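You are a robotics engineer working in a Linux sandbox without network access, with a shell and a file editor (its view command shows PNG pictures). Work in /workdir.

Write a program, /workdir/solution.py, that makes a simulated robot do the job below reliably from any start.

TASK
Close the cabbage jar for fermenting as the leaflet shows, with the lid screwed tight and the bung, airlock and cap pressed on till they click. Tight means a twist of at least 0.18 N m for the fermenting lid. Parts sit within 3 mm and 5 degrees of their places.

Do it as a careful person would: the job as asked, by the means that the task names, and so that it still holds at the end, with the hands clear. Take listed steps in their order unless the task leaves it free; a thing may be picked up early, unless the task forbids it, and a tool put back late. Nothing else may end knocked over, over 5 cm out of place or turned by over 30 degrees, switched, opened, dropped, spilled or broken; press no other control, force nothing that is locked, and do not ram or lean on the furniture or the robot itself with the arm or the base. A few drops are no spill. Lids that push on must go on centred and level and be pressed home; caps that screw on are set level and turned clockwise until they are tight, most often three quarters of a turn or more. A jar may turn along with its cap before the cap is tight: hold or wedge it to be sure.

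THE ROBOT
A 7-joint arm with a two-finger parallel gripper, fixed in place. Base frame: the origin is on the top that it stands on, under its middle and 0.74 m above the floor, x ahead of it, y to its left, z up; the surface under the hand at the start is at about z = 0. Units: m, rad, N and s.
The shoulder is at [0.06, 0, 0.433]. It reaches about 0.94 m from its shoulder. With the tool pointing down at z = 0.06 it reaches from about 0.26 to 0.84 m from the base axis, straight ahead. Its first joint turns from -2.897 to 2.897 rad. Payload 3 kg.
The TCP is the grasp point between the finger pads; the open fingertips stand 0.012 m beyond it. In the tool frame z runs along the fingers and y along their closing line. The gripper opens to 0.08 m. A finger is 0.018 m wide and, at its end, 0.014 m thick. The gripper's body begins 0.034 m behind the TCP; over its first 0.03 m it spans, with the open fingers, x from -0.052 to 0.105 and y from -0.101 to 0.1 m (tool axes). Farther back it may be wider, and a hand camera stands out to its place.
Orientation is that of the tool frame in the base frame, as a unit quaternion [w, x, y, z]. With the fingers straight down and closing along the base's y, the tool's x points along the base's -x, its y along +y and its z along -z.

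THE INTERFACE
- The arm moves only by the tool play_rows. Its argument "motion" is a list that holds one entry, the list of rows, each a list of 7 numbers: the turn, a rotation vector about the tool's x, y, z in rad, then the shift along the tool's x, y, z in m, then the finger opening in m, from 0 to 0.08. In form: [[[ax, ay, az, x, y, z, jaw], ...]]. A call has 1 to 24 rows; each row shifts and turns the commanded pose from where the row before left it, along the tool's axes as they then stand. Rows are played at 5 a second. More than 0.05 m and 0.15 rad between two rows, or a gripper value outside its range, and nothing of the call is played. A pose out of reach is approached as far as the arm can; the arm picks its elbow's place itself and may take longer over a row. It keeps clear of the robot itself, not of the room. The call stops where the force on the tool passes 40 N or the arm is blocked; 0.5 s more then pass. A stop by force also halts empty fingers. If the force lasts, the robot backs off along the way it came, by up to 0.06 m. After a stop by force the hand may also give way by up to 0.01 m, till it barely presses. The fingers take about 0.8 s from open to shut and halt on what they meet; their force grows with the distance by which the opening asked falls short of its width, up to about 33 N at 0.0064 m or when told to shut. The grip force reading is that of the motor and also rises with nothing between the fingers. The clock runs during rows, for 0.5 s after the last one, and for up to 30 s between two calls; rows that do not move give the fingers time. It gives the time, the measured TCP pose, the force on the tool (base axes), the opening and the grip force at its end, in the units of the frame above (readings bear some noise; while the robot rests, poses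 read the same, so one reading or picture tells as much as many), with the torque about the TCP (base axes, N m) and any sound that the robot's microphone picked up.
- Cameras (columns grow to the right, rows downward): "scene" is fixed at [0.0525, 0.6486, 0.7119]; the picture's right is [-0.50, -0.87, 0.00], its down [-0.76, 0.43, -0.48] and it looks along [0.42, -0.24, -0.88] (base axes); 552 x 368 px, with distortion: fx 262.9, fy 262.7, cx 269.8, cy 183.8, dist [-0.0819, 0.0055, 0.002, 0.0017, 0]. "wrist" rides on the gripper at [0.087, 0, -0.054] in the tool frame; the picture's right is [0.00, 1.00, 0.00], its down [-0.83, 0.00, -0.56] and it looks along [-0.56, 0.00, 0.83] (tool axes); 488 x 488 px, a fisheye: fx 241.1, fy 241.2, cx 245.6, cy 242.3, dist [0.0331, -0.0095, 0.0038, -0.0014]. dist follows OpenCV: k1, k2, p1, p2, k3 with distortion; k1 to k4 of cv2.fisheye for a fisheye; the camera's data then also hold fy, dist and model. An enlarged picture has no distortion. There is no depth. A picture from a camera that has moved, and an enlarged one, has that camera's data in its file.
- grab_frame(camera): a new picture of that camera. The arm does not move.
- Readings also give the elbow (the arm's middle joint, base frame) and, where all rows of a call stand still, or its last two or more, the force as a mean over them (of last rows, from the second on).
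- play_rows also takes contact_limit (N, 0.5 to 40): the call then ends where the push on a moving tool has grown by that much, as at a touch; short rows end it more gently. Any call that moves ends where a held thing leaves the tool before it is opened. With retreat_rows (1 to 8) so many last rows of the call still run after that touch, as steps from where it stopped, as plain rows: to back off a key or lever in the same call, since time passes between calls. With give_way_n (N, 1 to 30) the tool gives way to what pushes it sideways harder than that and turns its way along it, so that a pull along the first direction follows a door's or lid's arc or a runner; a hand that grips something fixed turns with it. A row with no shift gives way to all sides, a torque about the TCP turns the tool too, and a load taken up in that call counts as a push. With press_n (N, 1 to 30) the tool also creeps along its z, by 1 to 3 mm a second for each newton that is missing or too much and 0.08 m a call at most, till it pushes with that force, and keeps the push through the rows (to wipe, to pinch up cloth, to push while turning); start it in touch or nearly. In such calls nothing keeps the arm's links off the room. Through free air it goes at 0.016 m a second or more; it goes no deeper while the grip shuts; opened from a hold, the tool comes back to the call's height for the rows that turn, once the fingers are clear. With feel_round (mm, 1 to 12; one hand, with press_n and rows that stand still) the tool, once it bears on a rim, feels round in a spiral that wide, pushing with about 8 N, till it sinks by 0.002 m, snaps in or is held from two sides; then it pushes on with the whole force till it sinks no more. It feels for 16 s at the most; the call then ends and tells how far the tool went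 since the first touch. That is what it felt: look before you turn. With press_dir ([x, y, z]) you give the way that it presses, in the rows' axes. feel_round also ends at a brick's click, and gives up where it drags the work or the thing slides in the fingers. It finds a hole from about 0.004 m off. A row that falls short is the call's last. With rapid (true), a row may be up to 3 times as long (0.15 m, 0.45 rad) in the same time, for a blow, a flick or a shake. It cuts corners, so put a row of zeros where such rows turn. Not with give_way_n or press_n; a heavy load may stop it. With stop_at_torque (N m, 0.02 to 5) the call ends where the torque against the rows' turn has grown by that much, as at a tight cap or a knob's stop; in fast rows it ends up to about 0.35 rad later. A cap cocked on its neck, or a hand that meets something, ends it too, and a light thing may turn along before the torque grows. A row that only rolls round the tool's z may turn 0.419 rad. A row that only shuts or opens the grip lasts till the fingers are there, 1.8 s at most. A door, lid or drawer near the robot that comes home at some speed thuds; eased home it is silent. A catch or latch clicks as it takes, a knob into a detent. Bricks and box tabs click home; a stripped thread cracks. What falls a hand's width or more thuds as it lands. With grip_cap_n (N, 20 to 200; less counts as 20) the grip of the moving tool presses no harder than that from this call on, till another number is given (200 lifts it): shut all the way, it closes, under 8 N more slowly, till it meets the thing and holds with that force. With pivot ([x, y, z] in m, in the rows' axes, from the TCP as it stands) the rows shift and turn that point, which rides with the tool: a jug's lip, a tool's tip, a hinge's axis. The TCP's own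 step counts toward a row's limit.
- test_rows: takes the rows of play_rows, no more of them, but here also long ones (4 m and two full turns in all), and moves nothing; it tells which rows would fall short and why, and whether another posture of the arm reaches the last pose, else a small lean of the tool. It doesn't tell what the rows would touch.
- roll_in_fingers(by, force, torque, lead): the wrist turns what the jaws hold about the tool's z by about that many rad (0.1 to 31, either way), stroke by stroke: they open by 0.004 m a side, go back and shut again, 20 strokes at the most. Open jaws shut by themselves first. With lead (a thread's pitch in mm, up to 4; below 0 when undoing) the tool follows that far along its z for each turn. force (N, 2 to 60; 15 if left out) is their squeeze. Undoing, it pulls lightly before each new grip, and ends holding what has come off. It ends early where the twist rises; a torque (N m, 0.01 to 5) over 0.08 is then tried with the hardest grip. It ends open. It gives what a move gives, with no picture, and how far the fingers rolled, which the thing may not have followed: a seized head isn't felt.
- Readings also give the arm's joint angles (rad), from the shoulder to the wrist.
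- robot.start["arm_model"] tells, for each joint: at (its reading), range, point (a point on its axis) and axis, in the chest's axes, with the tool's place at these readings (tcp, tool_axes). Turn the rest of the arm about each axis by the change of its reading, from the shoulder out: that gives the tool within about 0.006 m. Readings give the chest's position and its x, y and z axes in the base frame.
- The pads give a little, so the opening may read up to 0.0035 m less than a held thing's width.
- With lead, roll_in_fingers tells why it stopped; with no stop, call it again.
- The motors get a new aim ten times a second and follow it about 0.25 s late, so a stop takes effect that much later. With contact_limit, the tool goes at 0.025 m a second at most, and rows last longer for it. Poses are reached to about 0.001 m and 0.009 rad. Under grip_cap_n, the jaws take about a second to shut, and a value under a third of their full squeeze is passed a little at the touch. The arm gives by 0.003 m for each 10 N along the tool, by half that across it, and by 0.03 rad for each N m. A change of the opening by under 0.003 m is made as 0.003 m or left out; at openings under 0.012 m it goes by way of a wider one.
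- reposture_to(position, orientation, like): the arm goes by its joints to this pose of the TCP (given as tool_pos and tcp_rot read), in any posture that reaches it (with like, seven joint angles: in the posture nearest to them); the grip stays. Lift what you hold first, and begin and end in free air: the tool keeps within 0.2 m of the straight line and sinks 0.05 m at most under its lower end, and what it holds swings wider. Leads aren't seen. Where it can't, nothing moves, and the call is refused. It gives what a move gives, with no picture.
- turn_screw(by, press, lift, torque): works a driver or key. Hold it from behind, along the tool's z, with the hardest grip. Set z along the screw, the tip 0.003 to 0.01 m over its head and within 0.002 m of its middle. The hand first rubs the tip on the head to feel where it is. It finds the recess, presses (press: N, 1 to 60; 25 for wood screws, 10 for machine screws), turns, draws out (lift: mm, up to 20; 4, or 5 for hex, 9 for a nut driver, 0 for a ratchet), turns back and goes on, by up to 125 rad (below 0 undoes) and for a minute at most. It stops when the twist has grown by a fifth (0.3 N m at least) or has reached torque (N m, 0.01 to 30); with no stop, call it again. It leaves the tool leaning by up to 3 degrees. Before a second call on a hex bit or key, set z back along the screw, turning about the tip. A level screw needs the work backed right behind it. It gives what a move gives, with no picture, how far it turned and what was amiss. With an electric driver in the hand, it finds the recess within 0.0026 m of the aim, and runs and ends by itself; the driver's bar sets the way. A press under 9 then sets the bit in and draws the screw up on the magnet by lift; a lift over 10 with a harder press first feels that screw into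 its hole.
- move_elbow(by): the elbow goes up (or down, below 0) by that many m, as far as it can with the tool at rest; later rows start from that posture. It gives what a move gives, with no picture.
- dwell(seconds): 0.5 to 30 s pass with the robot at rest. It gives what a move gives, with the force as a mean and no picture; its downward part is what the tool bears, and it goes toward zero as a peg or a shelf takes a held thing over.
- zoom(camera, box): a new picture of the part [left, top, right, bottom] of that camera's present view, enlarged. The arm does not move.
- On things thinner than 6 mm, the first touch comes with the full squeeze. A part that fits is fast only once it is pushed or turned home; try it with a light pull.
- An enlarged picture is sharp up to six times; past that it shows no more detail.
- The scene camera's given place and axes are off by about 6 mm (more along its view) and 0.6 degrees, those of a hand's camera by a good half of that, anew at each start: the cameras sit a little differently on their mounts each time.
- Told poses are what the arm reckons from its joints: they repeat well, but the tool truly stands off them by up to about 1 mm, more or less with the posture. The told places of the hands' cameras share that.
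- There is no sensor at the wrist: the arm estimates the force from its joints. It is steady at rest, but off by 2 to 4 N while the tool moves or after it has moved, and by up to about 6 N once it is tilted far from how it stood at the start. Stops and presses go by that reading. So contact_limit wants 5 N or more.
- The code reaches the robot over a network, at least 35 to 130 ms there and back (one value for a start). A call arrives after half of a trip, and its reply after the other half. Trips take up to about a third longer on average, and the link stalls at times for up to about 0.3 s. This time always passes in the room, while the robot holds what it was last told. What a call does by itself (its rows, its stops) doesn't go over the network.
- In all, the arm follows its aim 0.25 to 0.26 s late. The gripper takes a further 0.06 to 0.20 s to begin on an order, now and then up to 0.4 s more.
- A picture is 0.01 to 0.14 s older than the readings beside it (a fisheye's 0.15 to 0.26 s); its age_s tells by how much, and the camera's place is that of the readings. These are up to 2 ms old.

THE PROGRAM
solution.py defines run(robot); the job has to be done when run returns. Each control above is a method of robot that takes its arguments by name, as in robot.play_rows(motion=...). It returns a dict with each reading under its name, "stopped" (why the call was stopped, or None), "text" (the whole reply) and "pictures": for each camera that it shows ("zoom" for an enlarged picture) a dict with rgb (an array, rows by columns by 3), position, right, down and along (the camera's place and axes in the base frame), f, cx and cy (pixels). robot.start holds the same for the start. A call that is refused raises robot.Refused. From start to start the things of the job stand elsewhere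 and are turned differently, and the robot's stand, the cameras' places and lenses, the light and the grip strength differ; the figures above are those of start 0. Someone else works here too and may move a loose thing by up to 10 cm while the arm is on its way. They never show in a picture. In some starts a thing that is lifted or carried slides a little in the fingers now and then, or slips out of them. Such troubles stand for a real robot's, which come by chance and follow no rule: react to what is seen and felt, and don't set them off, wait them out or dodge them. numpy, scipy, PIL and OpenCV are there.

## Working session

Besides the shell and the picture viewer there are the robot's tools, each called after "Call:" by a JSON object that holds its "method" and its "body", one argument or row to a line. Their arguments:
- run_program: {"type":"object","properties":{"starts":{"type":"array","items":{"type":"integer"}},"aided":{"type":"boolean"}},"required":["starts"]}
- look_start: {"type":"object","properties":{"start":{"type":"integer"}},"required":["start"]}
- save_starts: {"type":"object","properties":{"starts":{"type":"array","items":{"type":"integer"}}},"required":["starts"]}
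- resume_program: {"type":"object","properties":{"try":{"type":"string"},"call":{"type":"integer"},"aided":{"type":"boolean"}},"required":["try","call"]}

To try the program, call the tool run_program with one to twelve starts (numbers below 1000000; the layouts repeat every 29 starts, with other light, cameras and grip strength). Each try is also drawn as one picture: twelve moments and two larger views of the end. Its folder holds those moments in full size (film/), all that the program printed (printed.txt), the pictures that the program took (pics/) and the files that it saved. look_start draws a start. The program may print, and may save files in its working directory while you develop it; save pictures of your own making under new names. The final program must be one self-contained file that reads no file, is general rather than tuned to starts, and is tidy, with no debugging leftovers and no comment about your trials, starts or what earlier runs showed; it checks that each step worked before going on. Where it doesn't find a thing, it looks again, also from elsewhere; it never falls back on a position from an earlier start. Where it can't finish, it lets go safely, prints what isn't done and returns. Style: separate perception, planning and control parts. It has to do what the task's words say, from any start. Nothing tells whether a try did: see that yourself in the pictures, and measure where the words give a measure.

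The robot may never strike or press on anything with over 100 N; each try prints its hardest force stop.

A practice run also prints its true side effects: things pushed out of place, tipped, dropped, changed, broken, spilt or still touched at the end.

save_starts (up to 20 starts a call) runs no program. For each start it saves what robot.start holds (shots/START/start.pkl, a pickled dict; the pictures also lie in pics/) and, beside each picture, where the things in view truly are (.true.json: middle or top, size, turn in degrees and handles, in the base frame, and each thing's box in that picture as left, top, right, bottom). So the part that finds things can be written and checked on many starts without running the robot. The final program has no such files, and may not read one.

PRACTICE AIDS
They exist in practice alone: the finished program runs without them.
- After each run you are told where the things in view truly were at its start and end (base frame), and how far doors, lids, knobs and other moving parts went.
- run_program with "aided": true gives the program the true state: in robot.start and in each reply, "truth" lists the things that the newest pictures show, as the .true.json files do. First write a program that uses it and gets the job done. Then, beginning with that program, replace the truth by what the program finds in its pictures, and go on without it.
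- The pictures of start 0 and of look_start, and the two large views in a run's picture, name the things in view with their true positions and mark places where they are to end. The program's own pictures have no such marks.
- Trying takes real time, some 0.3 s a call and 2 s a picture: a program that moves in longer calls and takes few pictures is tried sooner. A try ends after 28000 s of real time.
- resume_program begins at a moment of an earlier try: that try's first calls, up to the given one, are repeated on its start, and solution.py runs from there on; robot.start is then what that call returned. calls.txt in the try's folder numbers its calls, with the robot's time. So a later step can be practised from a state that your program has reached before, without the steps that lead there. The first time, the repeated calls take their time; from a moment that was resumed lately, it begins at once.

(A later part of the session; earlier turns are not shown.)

```bash
cd /workdir && wc -l src/*.py && cat src/00_head.py src/10_things.py
```

```text
   117 src/00_head.py
   254 src/10_things.py
   331 src/20_see.py
   349 src/21_find.py
   102 src/30_kin.py
   344 src/31_plan.py
   181 src/40_arm.py
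   450 src/50_job.py
  2128 total
"""Close the cabbage jar for fermenting, in the order of the leaflet.

Sections: shared geometry, perception, planning, control, and the job itself.
Lengths are in metres unless they pass through mm(); poses are in the base frame.
"""
import copy
import functools
import itertools
import re
from dataclasses import dataclass, replace

import cv2
import numpy as np
from scipy import ndimage
from scipy.optimize import least_squares
from scipy.spatial.transform import Rotation

# ======================================================================================
# Shared geometry
# ======================================================================================

X, Y, Z = np.eye(3)


class Trouble(Exception):
    """A step did not work out; the message says what was seen or felt."""


class NoWay(Trouble):
    """No route was found that the arm can take."""


def mm(*values):
    return np.squeeze(np.array(values, float)) / 1000.0


def norm(v):
    return np.linalg.norm(v, axis=-1)


def unit(v):
    return v / np.maximum(norm(v), 1e-12)[..., None]


def flat(v):
    return np.asarray(v, float) * (1, 1, 0)


def heading(angle):
    return np.stack([np.cos(angle), np.sin(angle), np.zeros_like(angle, float)], -1)


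def bearing(v):
    return np.arctan2(v[..., 1], v[..., 0])


def wrap(angle):
    return (angle + np.pi) % (2 * np.pi) - np.pi


def turn(vector):
    return Rotation.from_rotvec(vector).as_matrix()


def turn_vector(matrix):
    return Rotation.from_matrix(matrix).as_rotvec()


def hand_down(yaw, tilt=0.0):
    """Tool axes with the camera side towards yaw; a positive tilt lifts the camera."""
    x = heading(yaw)
    return np.stack([x, np.cross(-Z, x), -Z], 1) @ turn(Y * tilt)


class Pose:
    """A place and a set of axes (the columns of R)."""

    def __init__(self, p=(0, 0, 0), R=None):
        self.p = np.array(p, float)
        self.R = np.eye(3) if R is None else np.array(R, float)

    def __matmul__(self, other):
        if isinstance(other, Pose):
            return Pose(self.p + self.R @ other.p, self.R @ other.R)
        return np.asarray(other) @ self.R.T + self.p

    def __add__(self, shift):
        return Pose(self.p + shift, self.R)

    @property
    def axis(self):
        return self.R[:, 2]

    @property
    def lean(self):
        return np.arccos(np.clip(self.R[2, 2], -1, 1))

    def inverse(self):
        return Pose(-self.p @ self.R, self.R.T)

    def local(self, points):
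        return (points - self.p) @ self.R

    def at_height(self, z):
        return Pose((self.p[0], self.p[1], z), self.R)

    def turned(self, vector, about=None):
        """This pose after a turn (base axes) about a point, by default its own place."""
        about = self.p if about is None else about
        return Pose(about + turn(vector) @ (self.p - about), turn(vector) @ self.R)

    def towards(self, other, share):
        return Pose(self.p + share * (other.p - self.p),
                    self.R @ turn(share * turn_vector(self.R.T @ other.R)))

    def gap(self, other):
        return norm(other.p - self.p), norm(turn_vector(self.R.T @ other.R))


class Box:
    def __init__(self, low, high, pose=None):
        low, high = np.array(low, float), np.array(high, float)
        self.half = (high - low) / 2
        self.pose = (pose or Pose()) @ Pose((high + low) / 2)

    def moved(self, pose):
        return Box(-self.half, self.half, pose @ self.pose)

    def distance(self, points):
        excess = abs(self.pose.local(points)) - self.half
        return norm(np.maximum(excess, 0)) + np.minimum(excess.max(-1), 0)

    def hides(self, points, eye):
        """Whether the way from each point to the eye passes through this solid's box."""
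        start = self.pose.local(points)
        way = self.pose.local(eye) - start + 1e-12
        a, b = (-self.half - start) / way, (self.half - start) / way
        return np.maximum(np.minimum(a, b).max(-1), 0) < np.minimum(np.maximum(a, b).min(-1), 1)

    def skin(self, spacing):
        """Points all over the surface."""
        ticks = [np.linspace(-h, h, int(np.ceil(2 * h / spacing)) + 1) for h in self.half]
        points = np.stack(np.meshgrid(*ticks), -1).reshape(-1, 3)
        return self.pose @ points[(abs(points) >= self.half - 1e-9).any(1)]


class Tube(Box):
    """A cylinder along z, solid or with a bore."""

    def __init__(self, bottom, top, radius, bore=0.0, pose=None):
        super().__init__((-radius, -radius, bottom), (radius, radius, top), pose)
        self.radius, self.bore = radius, bore

    def moved(self, pose):
        return Tube(-self.half[2], self.half[2], self.radius, self.bore, pose @ self.pose)

    def distance(self, points):
        local = self.pose.local(points)
        r = norm(local[..., :2])
        across = np.maximum(r - self.radius, self.bore - r if self.bore else -np.inf)
        along = abs(local[..., 2]) - self.half[2]
        return (np.hypot(np.maximum(across, 0), np.maximum(along, 0))
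                + np.minimum(np.maximum(across, along), 0))

    def skin(self, spacing):
        count = max(6, int(np.ceil(2 * np.pi * self.radius / spacing)))
        ring = np.concatenate([radius * heading(np.arange(count) * 2 * np.pi / count)
                               for radius in {self.radius, self.bore} - {0}])
        heights = np.linspace(-1, 1, int(np.ceil(2 * self.half[2] / spacing)) + 1) * self.half[2]
        return self.pose @ np.concatenate([ring + z * Z for z in heights])


def distance(solids, points):
    nearest = np.full(np.shape(points)[:-1], np.inf)
    for solid in solids:
        nearest = np.minimum(nearest, solid.distance(points))
    return nearest


def circle(radius, z, centre=(0, 0)):
    """Points and tangents of a level circle, given in mm."""
    angles = np.linspace(0, 2 * np.pi, int(np.clip(2.5 * radius, 24, 72)), endpoint=False)
    return mm(*centre, z) + mm(radius) * heading(angles), heading(angles + np.pi / 2)


def segment(start, end, count):
    """Points and tangents along a straight edge, given in mm; its very ends are left out."""
    start, end = mm(start, end)
    points = start + np.linspace(0.08, 0.92, count)[:, None] * (end - start)
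    return points, np.tile(unit(end - start), (count, 1))


def polygon(*corners, count):
    return [segment(a, b, count) for a, b in zip(corners, corners[1:] + corners[:1])]


def rectangle(half_x, half_y, z, x=0.0, count=16):
    return polygon(*[(x + i * half_x, j * half_y, z)
                     for i, j in ((1, 1), (-1, 1), (-1, -1), (1, -1))], count=count)


@dataclass(eq=False)
class Shape:
    """A rigid thing: its solids, the lines that show on it, and its colour.

    The colour is a range for log(R/G), log(B/G) and log(G), each less the table top's value.
    """
    solids: list
    lines: list
    colour: tuple = None

    def at(self, pose):
        return [solid.moved(pose) for solid in self.solids]

    @property
    def size(self):
        return max(norm(points).max() for points, _ in self.lines)

    def narrowed(self, scale):
        """This round shape with all its radii scaled."""
        return Shape([Tube(-s.half[2], s.half[2], scale * s.radius, scale * s.bore, s.pose) for s in self.solids],
                     [(points * (scale, scale, 1), tangents) for points, tangents in self.lines], self.colour)


def turned_shape(sections, rims, colour):
    """A round thing from sections (bottom, top, radius, bore) and rims (radius, z), in mm."""
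    return Shape([Tube(*mm(*section)) for section in sections],
                 [circle(*rim) for rim in rims], colour)


WOOD = ((-0.10, 0.10), (-0.20, 0.16), (-1.0, 0.7))
KRAUT = ((-0.42, -0.15), (-0.15, 0.22), (-0.4, 0.8))
SHADOW = ((-0.3, 0.5), (-0.4, 0.6), (-4.0, -0.85))

HOLDER = Shape(
    [Box(mm(-70, -70, 0), mm(70, 70, 30))],
    rectangle(70.2, 70.2, 30.3)
    + [circle(5.4, 31.5, centre) for centre in itertools.product((-59.4, 59.4), repeat=2)],
    ((-0.12, 0.35), (0.05, 0.5), (-2.2, -0.45)))
GLASS = Shape([Box(mm(-47, -47, 10), mm(47, 47, 118)), Tube(*mm(118, 148, 43, 36.5))], [])
NECK = turned_shape([(140, 148, 39.6, 36.7)], [(39.6, 148), (36.7, 148)], None)
BLOCK = Shape(
    [Box(mm(-65, -30, 0), mm(65, 30, 22))],
    rectangle(65, 30, 22) + rectangle(7.5, 7.5, 22, -35, 5) + rectangle(5, 5, 22, 35, 5))
LEAFLET = Shape(
    [Box(mm(-210, 0, 0), mm(210, 2, 282), Pose(R=turn(Z * side)) @ Pose(mm(0, -96.5, 0), turn(-X * 0.349)))
     for side in (0, np.pi)],
    polygon((-210, -96.5, 0), (210, -96.5, 0), (210, 0, 265), (-210, 0, 265), count=24),
    ((-0.30, -0.10), (0.18, 0.48), (-0.9, 0.7)))
WALL = Shape([Box((0, -2, 0), (0.5, 2, 2))], [])
BOWL = turned_shape([(0, 40, 90), (40, 85, 115), (85, 126, 133)], [(129, 125)],
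                    ((-0.30, -0.14), (0.24, 0.50), (-1.4, 1.0)))
CABBAGE = turned_shape([(0, 137, 80)], [(74, 68)], ((-0.47, -0.30), (-0.18, 0.16), (-0.4, 0.8)))


@dataclass(eq=False)
class Part:
    """A part of the kit. Its frame sits in the middle of its foot, z along its axis."""
    name: str
    shape: Shape
    seat: float            # height of its foot in the closed jar
    mouth: float           # height of its foot where it first meets what it goes on
    grip: float            # how far above its foot the TCP takes it
    floor: float           # the fingertips stay higher above its foot than this
    width: float           # what the fingers close on
    squeeze: float         # opening asked for while it is held
    offset: float = 0.0    # from its axis to the place where it is gripped
    play: float = 0.003    # before it is made fast, it may stand this high above its seat
    slack: float = 0.002   # and this far off its axis
    drop: float = 0.0      # it is let go this far above its seat
    ease: float = 0.012    # and the fingers then open by this much
    base: "Part" = None    # the part that it is centred on, if that is not the jar itself
    slant: float = 0.0     # the hand's best tilt while it puts the part on
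    twist: tuple = (0.0,)  # how far clockwise the hand should be free to turn it there, best first
    rests: tuple = ((0.0, 0.2),)  # leans at which it rests on the table, best first, each with
    #                               how far from that lean it may be let go

    @property
    def radius(self):
        return max(solid.radius for solid in self.shape.solids)

    @property
    def height(self):
        return max(solid.pose.p[2] + solid.half[2] for solid in self.shape.solids)

    def middle(self, pose):
        return pose @ (Z * self.height / 2)

    def foot_height(self, lean):
        """How high its foot is when it touches the table at this lean."""
        return np.max([solid.radius * np.sin(lean) - (solid.pose.p[2] + end * solid.half[2]) * np.cos(lean)
                       for solid in self.shape.solids for end in (-1, 1)], 0)

    def resting(self, spot, lean, yaw=0.0):
        """Its pose with its middle over a spot on a level top, leaning towards yaw."""
        axes = turn(Z * yaw) @ turn(Y * lean)
        return Pose(spot - flat(axes[:, 2]) * self.height / 2 + Z * self.foot_height(lean), axes)

    def spot(self, pose):
        """The spot that it rests over."""
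        return flat(self.middle(pose)) + Z * (pose.p[2] - self.foot_height(pose.lean))


ON_SIDE, ON_HEAD = np.pi / 2, np.pi

DISC = Part("follower disc", turned_shape(
    [(0, 4, 34), (4, 47, 6), (47, 49, 4)], [(34, 0), (34, 4), (4, 49)],
    ((-0.29, -0.13), (0.24, 0.48), (-0.3, 0.9))),
    *mm(95, 148, 41, 28, 12, 0), ease=0.009, rests=((0.0, 1.0), (2.149, 0.3)))
WEIGHT = Part("weight", turned_shape(
    [(0, 20, 32, 7), (20, 40, 14, 7)], [(32, 0), (32, 20), (14, 40), (7, 40)],
    ((-0.72, -0.28), (0.46, 0.80), (-1.3, 0.3))),
    *mm(99, 148, 42, 29, 28, 0), slack=0.0017, drop=0.001, ease=0.004,
    rests=((0.0, 0.5), (ON_SIDE, 0.2), (2.304, 0.2), (ON_HEAD, 0.2)))
SEAL = Part("rim seal", turned_shape(
    [(0, 11, 43, 34)], [(43, 0), (43, 11), (34, 0), (34, 11), (36.7, 0), (39.8, 0)],
    ((0.25, 1.4), (-0.35, 0.35), (-1.8, 0.3))),
    *mm(140, 148, 16, 3, 9, 0, 38.5), rests=((0.0, 1.44), (ON_HEAD, 0.2)))
LID = Part("lid", turned_shape(
    [(0, 24.1, 47.5), (24.1, 40.8, 21.8, 7.9), (40.8, 42, 21, 9.3)],
    [(47.5, 0), (47.5, 24.1), (7.9, 40.8)],
    ((-1.0, -0.42), (-0.05, 0.40), (-1.5, 0.3))),
    *mm(130, 151, 40.5, 27, 44, 0), play=0.0105, twist=tuple(np.radians((300, 210, 150, 90, 60))))
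BUNG = Part("bung", turned_shape(
    [(0, 0.6, 6.4), (0.6, 9.5, 7.4), (9.5, 20, 12.5, 4.7), (20, 21.2, 12.5, 6)],
    [(7, 0.6), (12.5, 9.5), (12.5, 21.2), (4.7, 20)],
    ((-0.45, 0.02), (0.08, 0.75), (-4.0, -0.7))),
    *mm(162.6, 172, 25, 12, 25, 21.5), base=LID, twist=(-1.8, -0.9),
    rests=((0.0, 0.3), (1.065, 0.25), (ON_SIDE, 0.3), (ON_HEAD, 0.2)))
AIRLOCK = Part("airlock", turned_shape(
    [(0, 17, 4.25), (17, 20, 8), (20, 23, 11), (23, 26, 14), (26, 79, 17)],
    [(3.3, 0), (8, 17), (17, 26), (17.1, 51), (17.1, 52.1), (17, 79), (14.8, 79)],
    ((-0.48, -0.22), (0.30, 0.62), (-0.35, 0.9))),
    *mm(167, 184, 59, 30, 34, 28), base=BUNG, slant=-0.8, rests=((ON_SIDE, 0.2), (ON_HEAD, 0.2)))
BELL = Part("bell", turned_shape(
    [(0, 30.7, 11.5)], [(10.3, 0), (11.5, 0), (11.5, 28.4), (11.1, 30.7)],
    ((-0.08, 0.4), (-3.5, -0.25), (-1.5, 0.8))),
    *mm(202, 246, 34, 20, 23, 17), slack=0.003, drop=0.024, base=AIRLOCK,
    rests=((0.0, 0.35), (ON_SIDE, 0.5), (ON_HEAD, 0.2)))
CAP = Part("cap", turned_shape(
    [(0, 14.7, 20)], [(18.5, 0), (20, 0), (20, 11.5), (19.6, 14.7)],
    ((-1.3, -0.38), (0.74, 1.5), (-1.5, 0.4))),
    *mm(235, 246, 15, 2, 40, 33), base=AIRLOCK, rests=((0.0, 0.8), (ON_SIDE, 0.2), (ON_HEAD, 0.2)))
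PARTS = (DISC, WEIGHT, SEAL, LID, BUNG, AIRLOCK, BELL, CAP)
SNAP_FITS = (BUNG, AIRLOCK, CAP)

PEDESTAL = [Box(mm(-95, -90, 100), mm(130, 90, 240)), Tube(*mm(100, 480, 75), pose=Pose(mm(60, 0, 0)))]
STAND = PEDESTAL + [Box(mm(-195, -125, 75), mm(143, 220, 100)), Tube(*mm(100, 900, 30), pose=Pose(mm(-150, 170, 0)))]
WRIST = 0.21  # behind the TCP
CAMERA = Pose(mm(86.6, 0, -53.9), turn(-Y * 0.5972) @ turn(Z * np.pi / 2))
OPEN_PADS = Shape(
    [Box(mm(-8.2, y, -5.9), mm(9.3, y + 9.2, 9)) for y in (40, -49.2)],
    [segment(np.multiply(a, (1, side, 1)), np.multiply(b, (1, side, 1)), 8) for side in (1, -1)
     for a, b in (((9.3, 42, 9), (9.3, 47.5, 9)), ((9.3, 49.2, 8), (9.3, 49.2, -5)),
                  ((9.3, 42, -5.9), (9.3, 47.5, -5.9)), ((-8.2, 41.5, -5.9), (-8.2, 47.5, -5.9)),
                  ((7, 48, -5.9), (-8, 48, -5.9)))],
    ((-0.5, 0.3), (-0.4, 0.7), (-4.0, -0.6)))
HAND_BODY = [Box(mm(-32, -101, -100), mm(32, 101, -34)),
             Box(mm(-52, -22, -100), mm(-20, 22, -45)),
             Box(mm(30, -12, -112), mm(80, 12, -66)),
             Box(mm(68, -22, -92), mm(116, 22, -40)),
             Box(mm(-24, -92, -142), mm(24, 92, -100)),
             Tube(*mm(-160, -100, 46))]


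def fingers(opening):
    """The two fingers, in the tool frame; they widen towards the hand."""
    steps = ((-9, 12, 0, 14, 9), (-18, -9, 2, 22, 10), (-34, -18, 6, 33, 11))
    return [Box(mm(-half, inner, bottom), mm(half, outer, top),
                Pose(side * Y * opening / 2, turn(Z * np.pi * (side < 0))))
            for side in (1, -1) for bottom, top, inner, outer, half in steps]
```

```bash
cd /workdir && cat src/50_job.py | head -420
```

```text
@dataclass
class Load:
    """What the fingers hold."""
    part: Part
    hold: Pose      # the tool's pose in the part's frame
    origin: Route   # by which it was taken
    width: float    # the opening as it read when the grip was taken


class Handler:
    """Moves the hand about, finds loose parts, picks them up and puts them down."""

    def __init__(self, robot):
        self.arm, self.world = Arm(robot), World()
        self.eyes = Eyes(robot, self.arm)
        self.planner = Planner(Kinematics(robot.start), self.world)
        self.route = None
        self.load = None

    def enter(self, routes):
        """Goes to the top of the first route that the robot confirms, and returns that route."""
        self.leave()
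        points = hand_points(round(self.arm.opening, 2))
        if self.load:
            points = np.r_[points, load_points(self.load.part, self.load.hold)]
        refused = []
        for route in routes:
            traits = np.r_[route.posture, route.twist]
            if all(abs(traits - other).max() > 0.25 for other in refused):
                note("route", route)
                hops = self.planner.transit(self.arm.joints, route.posture, points)
                if hops and all(self.arm.jump(*hop) for hop in hops):
                    if not route.lead.any() or self.arm.can_follow(route.stations()[-2::-1]):
                        return route
                refused.append(traits)
                if len(refused) == 10:
                    break
        raise NoWay("the hand finds no clear way")

    def descend(self, route):
        self.route = route
        if not self.load:
            self.arm.jaw = route.opening
        self.arm.move(route.near + 0.15 * route.rise)
        self.arm.move(route.near, step=0.012)

    def lift(self):
        """Goes back up the last stretch of the present route. A part that sticks on the jar is left there."""
        here, route, load = self.arm.pose, self.route, self.load
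        below_near = route.near.p[2] - here.p[2]
        if load and here.p[2] > 0.1 and below_near > 0.006:
            self.arm.move(here + 0.006 * Z, step=0.002)
            if self.arm.pull > 9:
                self.arm.move(here, step=0.002)
                self.let_go(route.opening)
                raise Trouble(f"the {load.part.name} sticks on the jar")
        if below_near > 0.002:
            self.arm.move(here + route.lead * below_near / route.lead[2], step=0.015)

    def leave(self):
        """Goes back up the present route, from wherever on it the hand is."""
        if self.route:
            self.lift()
            self.arm.move(Pose(self.route.top.p, self.arm.pose.R))
            self.route = None

    def wanted(self):
        return [part for part in PARTS
                if part not in self.world.fitted and not (self.load and self.load.part is part)]

    def look_from(self, routes):
        """A wide view from the best of some outlooks, as a list; empty if none can be reached."""
        try:
            self.enter(routes)
        except NoWay:
            return []
        return [self.eyes.wide()]

    def seek(self, part):
        """The pose of a loose part; if that is not known, looks from more and more places."""
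        azimuth = bearing(self.world.last_seen.get(part, self.world.holder).p - self.planner.kinematics.foot)
        outlooks = [(0, 0.42, False), (0, 0.42, True), (0.5, 0.6, False), (-0.5, 0.6, False)]
        outlooks += [(swing, 0.42, inward) for swing in (0.7, -0.7, 1.4, -1.4, -2.1) for inward in (True, False)]
        views = []
        for swing, radius, inward in outlooks:
            if part not in self.world.loose:
                views = views[-1:] + self.look_from(self.planner.over_table(azimuth + swing, radius, inward))
                self.world.study(views, self.wanted())
        if part not in self.world.loose:
            raise Trouble(f"the {part.name} is nowhere to be seen")
        return self.world.loose[part]

    def take(self, part):
        """Picks a part up. Returns whether it is held so that it can go on the jar."""
        for _ in range(6):
            pose = self.seek(part)
            try:
                route = self.enter(itertools.chain(self.planner.to_part(part, pose), self.planner.to_cornered(part, pose)))
            except NoWay:
                self.world.forget(part)
                raise
            if self.world.study([self.eyes.wide()], self.wanted()):
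                continue
            self.descend(route)
            seen = self.world.look_again(self.eyes.close(part.middle(pose), part.shape.size / 2 + 0.03), part)
            if seen:
                hold = pose.inverse() @ route.goal
                shift, angle = route.goal.gap(seen @ hold)
                note("correction", shift, angle, route.gap)
                if shift + 0.1 * angle < min(0.008, 0.001 + route.gap / 2):
                    self.route = replace(route, goal=seen @ hold)
                    self.close_on(part, seen)
                    del self.world.loose[part]
                    self.leave()
                    return route.direct
        raise Trouble(f"the {part.name} is never where it was last seen")

    def close_on(self, part, pose):
        """Goes down the last stretch of the present route and shuts the fingers on a part."""
        route = self.route
        self.arm.move(route.goal + 0.6 * route.lead, step=0.012)
        if any(self.arm.feel(route.goal + share * route.lead, 9) for share in (0.15, 0)):
            raise Trouble(f"the hand touched something on its way to the {part.name}")
        self.arm.grip(part.squeeze)
        note("gripped", part.name, self.arm.opening, self.arm.reading["grasp_force"], self.arm.pose.p - route.goal.p)
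        if not part.width - 0.0045 < self.arm.opening < route.opening - 0.003:
            raise Trouble(f"the fingers shut to {1000 * self.arm.opening:.0f} mm, which is not the {part.name}")
        self.load = Load(part, pose.inverse() @ route.goal, route, self.arm.opening)

    def see_hold(self, gripped=True):
        """How the part sits between the fingers now, or None if it does not show there."""
        part, hold = self.load.part, self.load.hold
        view = self.eyes.close(part.middle(self.arm.pose @ hold.inverse()), part.shape.size / 2 + 0.025)
        return find_in_hand(view, part, hold, gripped)

    def check_hold(self):
        hold = self.see_hold()
        if hold is None:
            raise Trouble(f"the {self.load.part.name} does not show between the fingers")
        self.load.hold = hold

    def still_holds(self):
        """A slip that the robot told of is checked by eye: a lightly held part can set off a false alarm."""
        return (self.load and self.arm.opening > self.load.width - 0.002
                and (not self.arm.slipped or self.see_hold()))

    def let_go(self, opening):
        self.arm.grip(opening)
        self.load = None

    def put_down(self):
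        """Sets the held part down where it is easy to take again, or else where it came from."""
        load = self.load
        try:
            route = self.enter(self.planner.to_table(load.part, load.hold, load.origin.opening))
        except NoWay:
            route = self.enter([load.origin])
        self.descend(route)
        if not self.arm.feel(route.goal + 0.004 * Z, 6):
            self.arm.feel(route.goal + 0.0005 * -Z, 6, step=0.001)
        rest = settled(load.part, route.goal @ load.hold.inverse())
        self.world.loose[load.part] = self.world.last_seen[load.part] = rest
        self.let_go(route.opening)
        self.leave()


# ======================================================================================
# The job
# ======================================================================================

class Job(Handler):
    """Builds the jar up part by part."""

    ATTEMPTS = 6
    NUDGES = [0.00055 * np.sqrt(k) * heading(2.4 * k) for k in range(10)]

    def survey(self):
        """Finds the jar, sets the hand camera right on its holder, and looks over the table."""
        foot, views = self.planner.kinematics.foot, [self.eyes.first["wrist"]]
        fit = find_holder(views[0]) or find_holder(self.eyes.first["scene"])
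        azimuth = bearing(self.arm.pose.p - foot)
        for stop in sorted(np.arange(-2.1, 2.2, 0.6), key=lambda angle: abs(angle - azimuth)):
            if not fit:
                fit = best([find_holder(view) for view in self.look_from(self.planner.over_table(stop, 0.42))], 0)
        if not fit:
            raise Trouble("the jar is nowhere to be seen")
        self.world.holder = fit.pose
        azimuth = bearing(fit.pose.p - foot)
        for swing, radius in ((0.9, 0.42), (0.4, 0.55), (-1.5, 0.38), (-0.85, 0.42), (-0.2, 0.42)):
            views += self.look_from(self.planner.over_table(azimuth + swing, radius))
        fit = best([find_holder(view) for view in views[-2:]], 0) or fit
        self.world.holder = fit.pose
        for _ in range(2):
            close = self.jar_views((1, 0, -1), self.world.holder.p + 0.04 * Z, 0.13)
            holder = calibrate(self.world.holder, close, views)
            if holder:
                self.world.holder = holder
                self.world.see_neck(close[::2])
                note("holder", holder, self.eyes.cameras["wrist"].error)
                self.world.study(views, PARTS)
                return
        raise Trouble("the views of the jar's holder do not agree")

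    def jar_views(self, sides, point, radius):
        views = []
        for side in sides:
            self.enter(self.planner.over_jar(side))
            views.append(self.eyes.close(point, radius))
        return views

    def fetch(self, part):
        for _ in range(6):
            if self.take(part):
                return
            self.put_down()
        raise Trouble(f"there is no grip on the {part.name} that fits the jar")

    def insert(self, part):
        """Lowers the held part on to its seat; where it sticks, tries again a little to the side.
        The bung goes in more easily at some turns than at others, so it is also turned between tries."""
        try:
            route = self.enter(self.planner.to_jar(part, self.load.hold))
        except NoWay:
            self.planner.rule_out(part, self.load.hold)
            raise
        seated = route.goal @ self.load.hold.inverse()
        self.descend(route)
        self.arm.clicked = False
        for nudge, swing in zip(self.NUDGES, itertools.cycle((0.0, np.pi / 4 * (part is BUNG)))):
            self.check_hold()
            self.route = replace(route, goal=(seated + nudge) @ self.load.hold)
            if self.lower(part, seated.turned(Z * swing) + nudge):
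                self.world.fitted[part] = seated
                return
            self.lift()
        raise Trouble(f"the {part.name} does not go on")

    def lower(self, part, pose):
        """Brings the held part down to a pose, slowly enough not to jolt the jar. Returns whether it got there.

        The bung first finds its hole in the soft grip, and is then gripped hard and pressed in.
        """
        hold, above = self.load.hold, part.mouth - pose.p[2]
        goal = pose @ hold
        self.arm.move(goal + Z * (above + 0.011))
        if self.arm.pose.gap(goal)[1] < 0.012:
            goal = Pose(pose.p, self.arm.pose.R @ hold.R.T) @ hold
        for gap in (0.008, 0.005, 0.0025):
            self.arm.move(goal + Z * (above + gap))
        note("at mouth", (self.arm.pose.p - goal.p) * 1000, (self.arm.pose @ hold.inverse()).lean)

        def arrived():
            note("lowered", (self.arm.pose.p - goal.p) * 1000, self.arm.reading["wrist_force"], self.arm.clicked)
            return self.arm.clicked or self.arm.pose.p[2] - goal.p[2] < part.play

        if part is BUNG:
            self.arm.feel(goal + Z * (above - 0.003), 10, step=0.0005)
            self.push_bung(goal.p[2] + 0.0008)
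            return arrived()
        for _ in range(2):
            self.arm.feel(goal, 6, step=0.001)
            if arrived():
                return True
        return False

    def take_fitted(self, part):
        """Takes a new grip from above on a part that is on the jar."""
        pose = self.world.fitted[part]
        self.descend(self.enter(self.planner.to_fitted(part, pose)))
        self.close_on(part, pose)

    def turned(self):
        """How far the hand has turned clockwise from the goal of its route."""
        middle = self.route.twist / 2
        return middle + wrap(bearing(self.route.goal.R[:, 0]) - bearing(self.arm.pose.R[:, 0]) - middle)

    def arc(self, angle, step, rise=0.0):
        """Poses about the held part's axis, from the present turn of the hand to the given one."""
        goal = self.route.goal.at_height(self.arm.pose.p[2] + rise)
        angles = np.linspace(self.turned(), angle, 2 + int(abs(angle - self.turned()) / step))
        return [goal.turned(-Z * angle, (goal @ self.load.hold.inverse()).p) for angle in angles[1:]]

    def grip_again(self, squeeze):
        """Opens the fingers, turns back to where the twist began, and shuts them evenly on the part."""
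        load = self.load
        self.arm.grip(load.part.width + 0.016)
        self.arm.sweep(self.arc(0.0, 0.14, rise=0.003))
        seen = self.see_hold(gripped=False)
        if seen is None:
            raise Trouble(f"the {load.part.name} does not show on the jar")
        self.route.goal = Pose(self.arm.pose @ seen.inverse().p, self.route.goal.R @ load.hold.R.T) @ load.hold
        self.arm.settle(self.route.goal)
        note("settled", self.route.goal.local(self.arm.pose.p) * 1000)
        self.arm.grip(squeeze)
        note("gripped again", self.route.goal.local(self.arm.pose.p) * 1000, self.arm.opening, self.arm.reading["grasp_force"], self.arm.reading["wrist_force"])
        if abs(self.arm.opening - load.part.width) > 0.0045:
            raise Trouble(f"the fingers missed the {load.part.name}")

    def screw_tight(self):
        """Turns the lid until the torque stops it, and stops it again as soon as it is turned on."""
        was_hard, stopped, total = False, "", 0.0
        while total < 16:
            if self.turned() > self.route.twist - 0.2 or (stopped and not was_hard):
                self.grip_again(LID.squeeze)
            start, (step, torque) = self.turned(), (0.04, 0.5) if was_hard else (0.1, 0.4)
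            stopped = self.arm.twist(self.arc(min(start + 23.5 * step, self.route.twist), step), 6, torque)
            angle, height = self.turned() - start, (self.arm.pose @ self.load.hold.inverse()).p[2] - LID.seat
            note("twist", angle, stopped[:40], height * 1000, self.arm.reading["torque"], self.arm.opening)
            if "torque" in stopped and was_hard and angle < 0.35:
                if height > 0.003:
                    raise Trouble("the lid jams before it is down")
                return
            was_hard, total = "torque" in stopped, total + max(angle, 0.3)
        raise Trouble("the lid turns without getting tight")

    def press(self, forces, floor=0.0):
        """Presses with each force in turn, until there is a click, the hand is down at floor, or it skids aside."""
        start = self.arm.pose.p
        for force in forces:
            self.arm.press(force)
            note("pressed", force, (self.arm.pose.p - self.route.goal.p) * 1000, self.arm.reading["wrist_force"], self.arm.clicked)
            if self.arm.clicked or self.arm.pose.p[2] < floor or norm(flat(self.arm.pose.p - start)) > 0.0025:
                break
        self.arm.ease_off()
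        note("eased", (self.arm.pose.p - self.route.goal.p) * 1000, self.arm.reading["wrist_force"])

    def push_bung(self, floor=0.0):
        """Grips the bung hard and slides it down its hole, with too little force to jolt the jar."""
        self.arm.grip(0.0)
        if not self.arm.clicked:
            self.press((10, 15, 20, 20), floor)

    def press_home(self, part):
        if part is BUNG:
            self.turn_to_click(part)
        if not self.arm.clicked:
            self.press((10, 15, 20, 25, 30))
        if not self.arm.clicked:
            raise Trouble(f"the {part.name} does not click")

    def turn_to_click(self, part):
        """Turns a part in its seat. The grip is light, so that its snap does not jolt what lies in the jar."""
        stroke = np.linspace(0, self.route.twist, 1 + int(abs(self.route.twist) / 0.2))[1:]
        for angle in itertools.islice(itertools.cycle(stroke), 12):
            if self.arm.clicked:
                return
            if angle == stroke[0]:
                self.grip_again(part.width - 0.0018)
            self.arm.sweep(self.arc(angle, 0.11))
            note("turned", angle, (self.arm.pose.p - self.route.goal.p) * 1000, self.arm.reading["wrist_force"], self.arm.reading["grasp_force"], self.arm.clicked)
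        self.grip_again(0.0)

    def inspect(self, part):
        """Looks at the jar from two sides, and notes whether and where it carries the part."""
        self.world.fitted.pop(part, None)
        seat = self.world.seat(part)
        views = self.jar_views((1, -1), part.middle(seat), part.shape.size / 2 + 0.035)
        if part in (DISC, WEIGHT):
            self.world.see_neck(views)
        pose = find_on_jar(views, part, seat)
        if pose:
            self.world.fitted[part] = pose

    def set_right(self, part):
        """Takes hold of a part that is on the jar already, and brings it to its seat if it is not there."""
        pose, seat, centred = self.world.fitted[part], self.world.seat(part), self.world.centred(part)
        self.take_fitted(part)
        if part in (DISC, WEIGHT) and pose.p[2] < seat.p[2] + part.play:
            self.arm.settle(self.route.goal + flat(seat.p - pose.p))
        elif not centred:
            del self.world.fitted[part]
            self.insert(part)
        elif part is BUNG:
            self.push_bung()

    def put_on(self, part):
        """One attempt at a step of the leaflet."""
        if part in self.world.fitted:
            self.set_right(part)
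        else:
            self.fetch(part)
            self.insert(part)
            if part is AIRLOCK and not self.arm.clicked:
                self.let_go(part.width + part.ease)
                self.take_fitted(part)
        if part is LID:
            self.screw_tight()
        elif part in SNAP_FITS:
            self.press_home(part)
        self.let_go(part.width + part.ease)
        self.inspect(part)
        if not self.is_home(part):
            raise Trouble(f"the {part.name} does not sit right on the jar")

    def is_home(self, part):
        return part in self.world.fitted and (self.arm.clicked if part in SNAP_FITS else self.world.seated(part))

    def recover(self, part):
        """Gets the hand empty and up after a mishap, and finds out if the part is on the jar."""
        load, place = self.load, self.arm.pose.p
        if self.route:
            self.planner.mishaps.append(self.route.goal)
        if part not in self.world.fitted and self.still_holds():
            self.put_down()
            self.world.study([self.eyes.wide()], [part])
        else:
            self.let_go(max(self.arm.jaw, part.width + part.ease))
            self.leave()
            if load:
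                self.world.last_seen[part] = Pose(place)
        if part not in self.world.loose and norm(flat(place - self.world.holder.p)) < 0.1:
            self.inspect(part)

    def complete(self, part):
        self.arm.clicked = False
        for attempt in range(self.ATTEMPTS):
            try:
                if attempt:
```

```bash
cd /workdir && sed -n 420,460p src/50_job.py; cat src/40_arm.py
```

```text
                if attempt:
                    self.recover(part)
                if part is LID or not self.is_home(part):
                    self.put_on(part)
                return
            except Trouble as trouble:
                print(f"{part.name}: {trouble}")
        raise Trouble(f"the {part.name} could not be put on")

    def give_up(self, part):
        """Leaves the hand empty and clear of everything, as far as that can be done."""
        for _ in range(2):
            try:
                self.recover(part)
                return
            except Trouble as trouble:
                print(f"While letting go: {trouble}")


def run(robot):
    job, todo = Job(robot), list(PARTS)
    try:
        job.survey()
        while todo:
            note("=====", todo[0].name)
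            job.complete(todo[0])
            todo.pop(0)
        print("The jar is closed.")
    except Trouble as trouble:
        print(f"Stopped: {trouble}. Not done: {', '.join(part.name for part in todo)}.")
        job.give_up(todo[0])


# ======================================================================================
# Control
# ======================================================================================

class Arm:
    """The robot's motion calls, in terms of poses. Every move starts from the measured pose."""

    GIVE = 0.0003  # of the arm along the tool, for each newton

    def __init__(self, robot):
        self.robot, self.reading = robot, robot.start
        self.jaw = 0.08          # the opening that the rows ask for
        self.clicked = False     # a snap was heard, and no pop after it
        self.slipped = False     # since the last grip, the robot has told of a thing leaving the fingers
        self.at_rest = True
        self.lag = np.zeros(3)   # how far the last short move ended from its goal
        self.trim = Pose()       # from the reading to the pose that the latest picture gave

    @property
    def _told(self):
        quaternion = np.roll(self.reading["tcp_rot"], -1)
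        return Pose(self.reading["tool_pos"], Rotation.from_quat(quaternion).as_matrix())

    @property
    def pose(self):
        return self._told @ self.trim

    def align(self, pose):
        """Takes a better value for the present pose."""
        self.trim = self._told.inverse() @ pose

    @property
    def joints(self):
        return np.array(self.reading["joint angles"])

    @property
    def opening(self):
        return self.reading["opening"]

    @property
    def pull(self):
        """The downward force on the tool."""
        return -self.reading["wrist_force"][2]

    def _read(self, reply, watch_load=True):
        self.reading, self.at_rest, self.lag = reply, False, np.zeros(3)
        for sound in re.findall("snap|click|pop", str(reply.get("heard"))):
            self.clicked = sound != "pop"
        if watch_load and "left the tool" in (reply["stopped"] or ""):
            self.slipped = True
            raise Trouble("it slipped out of the fingers")
        return reply["stopped"]

    def _row(self, start, end):
        return [*turn_vector(start.R.T @ end.R).tolist(), *start.local(end.p).tolist(), float(self.jaw)]

    def _rows_through(self, poses):
        return [self._row(*pair) for pair in zip([self.pose] + poses, poses)]

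    def _rows(self, goal, step):
        start = self.pose + -self.lag / 2
        shift, angle = start.gap(goal)
        shares = np.linspace(0, 1, 2 + int(max(shift / step, angle / 0.14)))
        poses = [start.towards(goal, share) for share in shares]
        return [self._row(*pair) for pair in zip(poses, poses[1:])]

    def _still(self, count):
        return [self._row(Pose(), Pose())] * count

    def _play(self, rows, **options):
        """Plays rows; returns why they were stopped, if they were."""
        for first in range(0, len(rows), 24):
            stopped = self._read(self.robot.play_rows(motion=[rows[first:first + 24]], **options))
            if stopped:
                return stopped
        return None

    def rest(self):
        if not self.at_rest:
            self._read(self.robot.dwell(seconds=0.5))
            self.at_rest = True

    def can_follow(self, poses):
        text = self.robot.test_rows(motion=[self._rows_through(poses)])["text"]
        if "every row is in reach" not in text: note("test_rows", text)
        return "every row is in reach" in text

    def jump(self, pose, posture):
        """Goes by the joints, through free air. Returns False if the robot finds no way."""
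        try:
            stopped = self._read(self.robot.reposture_to(
                position=pose.p.tolist(), like=posture.tolist(),
                orientation=np.roll(Rotation.from_matrix(pose.R).as_quat(), 1).tolist()))
        except self.robot.Refused as e:
            note("refused", pose.p, str(e))
            return False
        if stopped:
            raise Trouble(f"the arm stopped on its way ({stopped})")
        return True

    def move(self, goal, step=0.03):
        short = self.pose.gap(goal)[0] < 0.005
        stopped = self._play(self._rows(goal, step))
        if stopped or self.pose.gap(goal)[0] > 0.01:
            raise Trouble(f"the hand did not get where it was sent ({stopped or 'out of reach'})")
        self.lag = (self.pose.p - goal.p) * short

    def settle(self, goal):
        """Moves, and corrects what a press or the friction of the joints leaves over."""
        for _ in range(6):
            self.move(goal)
            if self.pose.gap(goal)[0] < 0.0005:
                return

    def feel(self, goal, limit, step=0.01):
        """Moves slowly until the goal or a touch. Returns whether it was stopped."""
        return bool(self._play(self._rows(goal, step), contact_limit=limit))

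    def grip(self, opening):
        """Opens or shuts the fingers. A soft thing that gives in the grip is not a slip."""
        self.jaw, self.slipped = opening, False
        for _ in range(2):
            if not self._read(self.robot.play_rows(motion=[self._still(1)]), watch_load=False):
                return

    def _downward(self, force):
        return {"press_n": force, "press_dir": (-self.pose.R[2]).tolist()}

    def press(self, force):
        self._play(self._still(8), **self._downward(force))

    def ease_off(self):
        """Lets a press fade, and takes back the depth by which the arm's aim still lies under the tool."""
        self.press(4)
        self._play([self._row(self.pose, self.pose + Z * max(0.0, -self.pull) * self.GIVE)])

    def twist(self, poses, press, torque):
        """Goes through poses while pressing down. Returns why it was stopped; empty if it was not."""
        return self._play(self._rows_through(poses), stop_at_torque=torque, **self._downward(press)) or ""

    def sweep(self, poses):
        if self._play(self._rows_through(poses)):
            raise Trouble("the hand touched something as it turned")


class Eyes:
    """Takes pictures and wraps them as views."""

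    def __init__(self, robot, arm):
        self.robot, self.arm = robot, arm
        self.cameras = {"wrist": Camera(), "scene": Camera()}
        self.first = {name: self._wide_view(name, robot.start["pictures"][name]) for name in self.cameras}

    def _view(self, name, picture):
        body = HAND_BODY[:2] if name == "wrist" else HAND_BODY
        hand = [solid.moved(self.arm.pose) for solid in body + fingers(self.arm.opening)]
        view = View(picture, self.cameras[name], hand)
        if name == "wrist":
            self.arm.align(view.tool)
        return view

    def _wide_view(self, name, picture):
        view = self._view(name, picture)
        view.learn_wood()
        return view

    def wide(self, name="wrist"):
        self.arm.rest()
        return self._wide_view(name, self.robot.grab_frame(camera=name)["pictures"][name])

    def close(self, point, radius):
        """An enlarged view from the hand of everything within radius of a point."""
        self.arm.rest()
        lens = copy.copy(self.first["wrist"])
        lens.told = self.arm.pose @ CAMERA
        half = np.clip(radius / lens.pixel_size(point), lens.size[0] / 12, lens.size[0] / 3)
        middle = np.clip(lens.project(point), half, lens.size - half)
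        box = np.r_[middle - half, middle + half].round().astype(int).tolist()
        return self._view("wrist", self.robot.zoom(camera="wrist", box=box)["pictures"]["zoom"])
```

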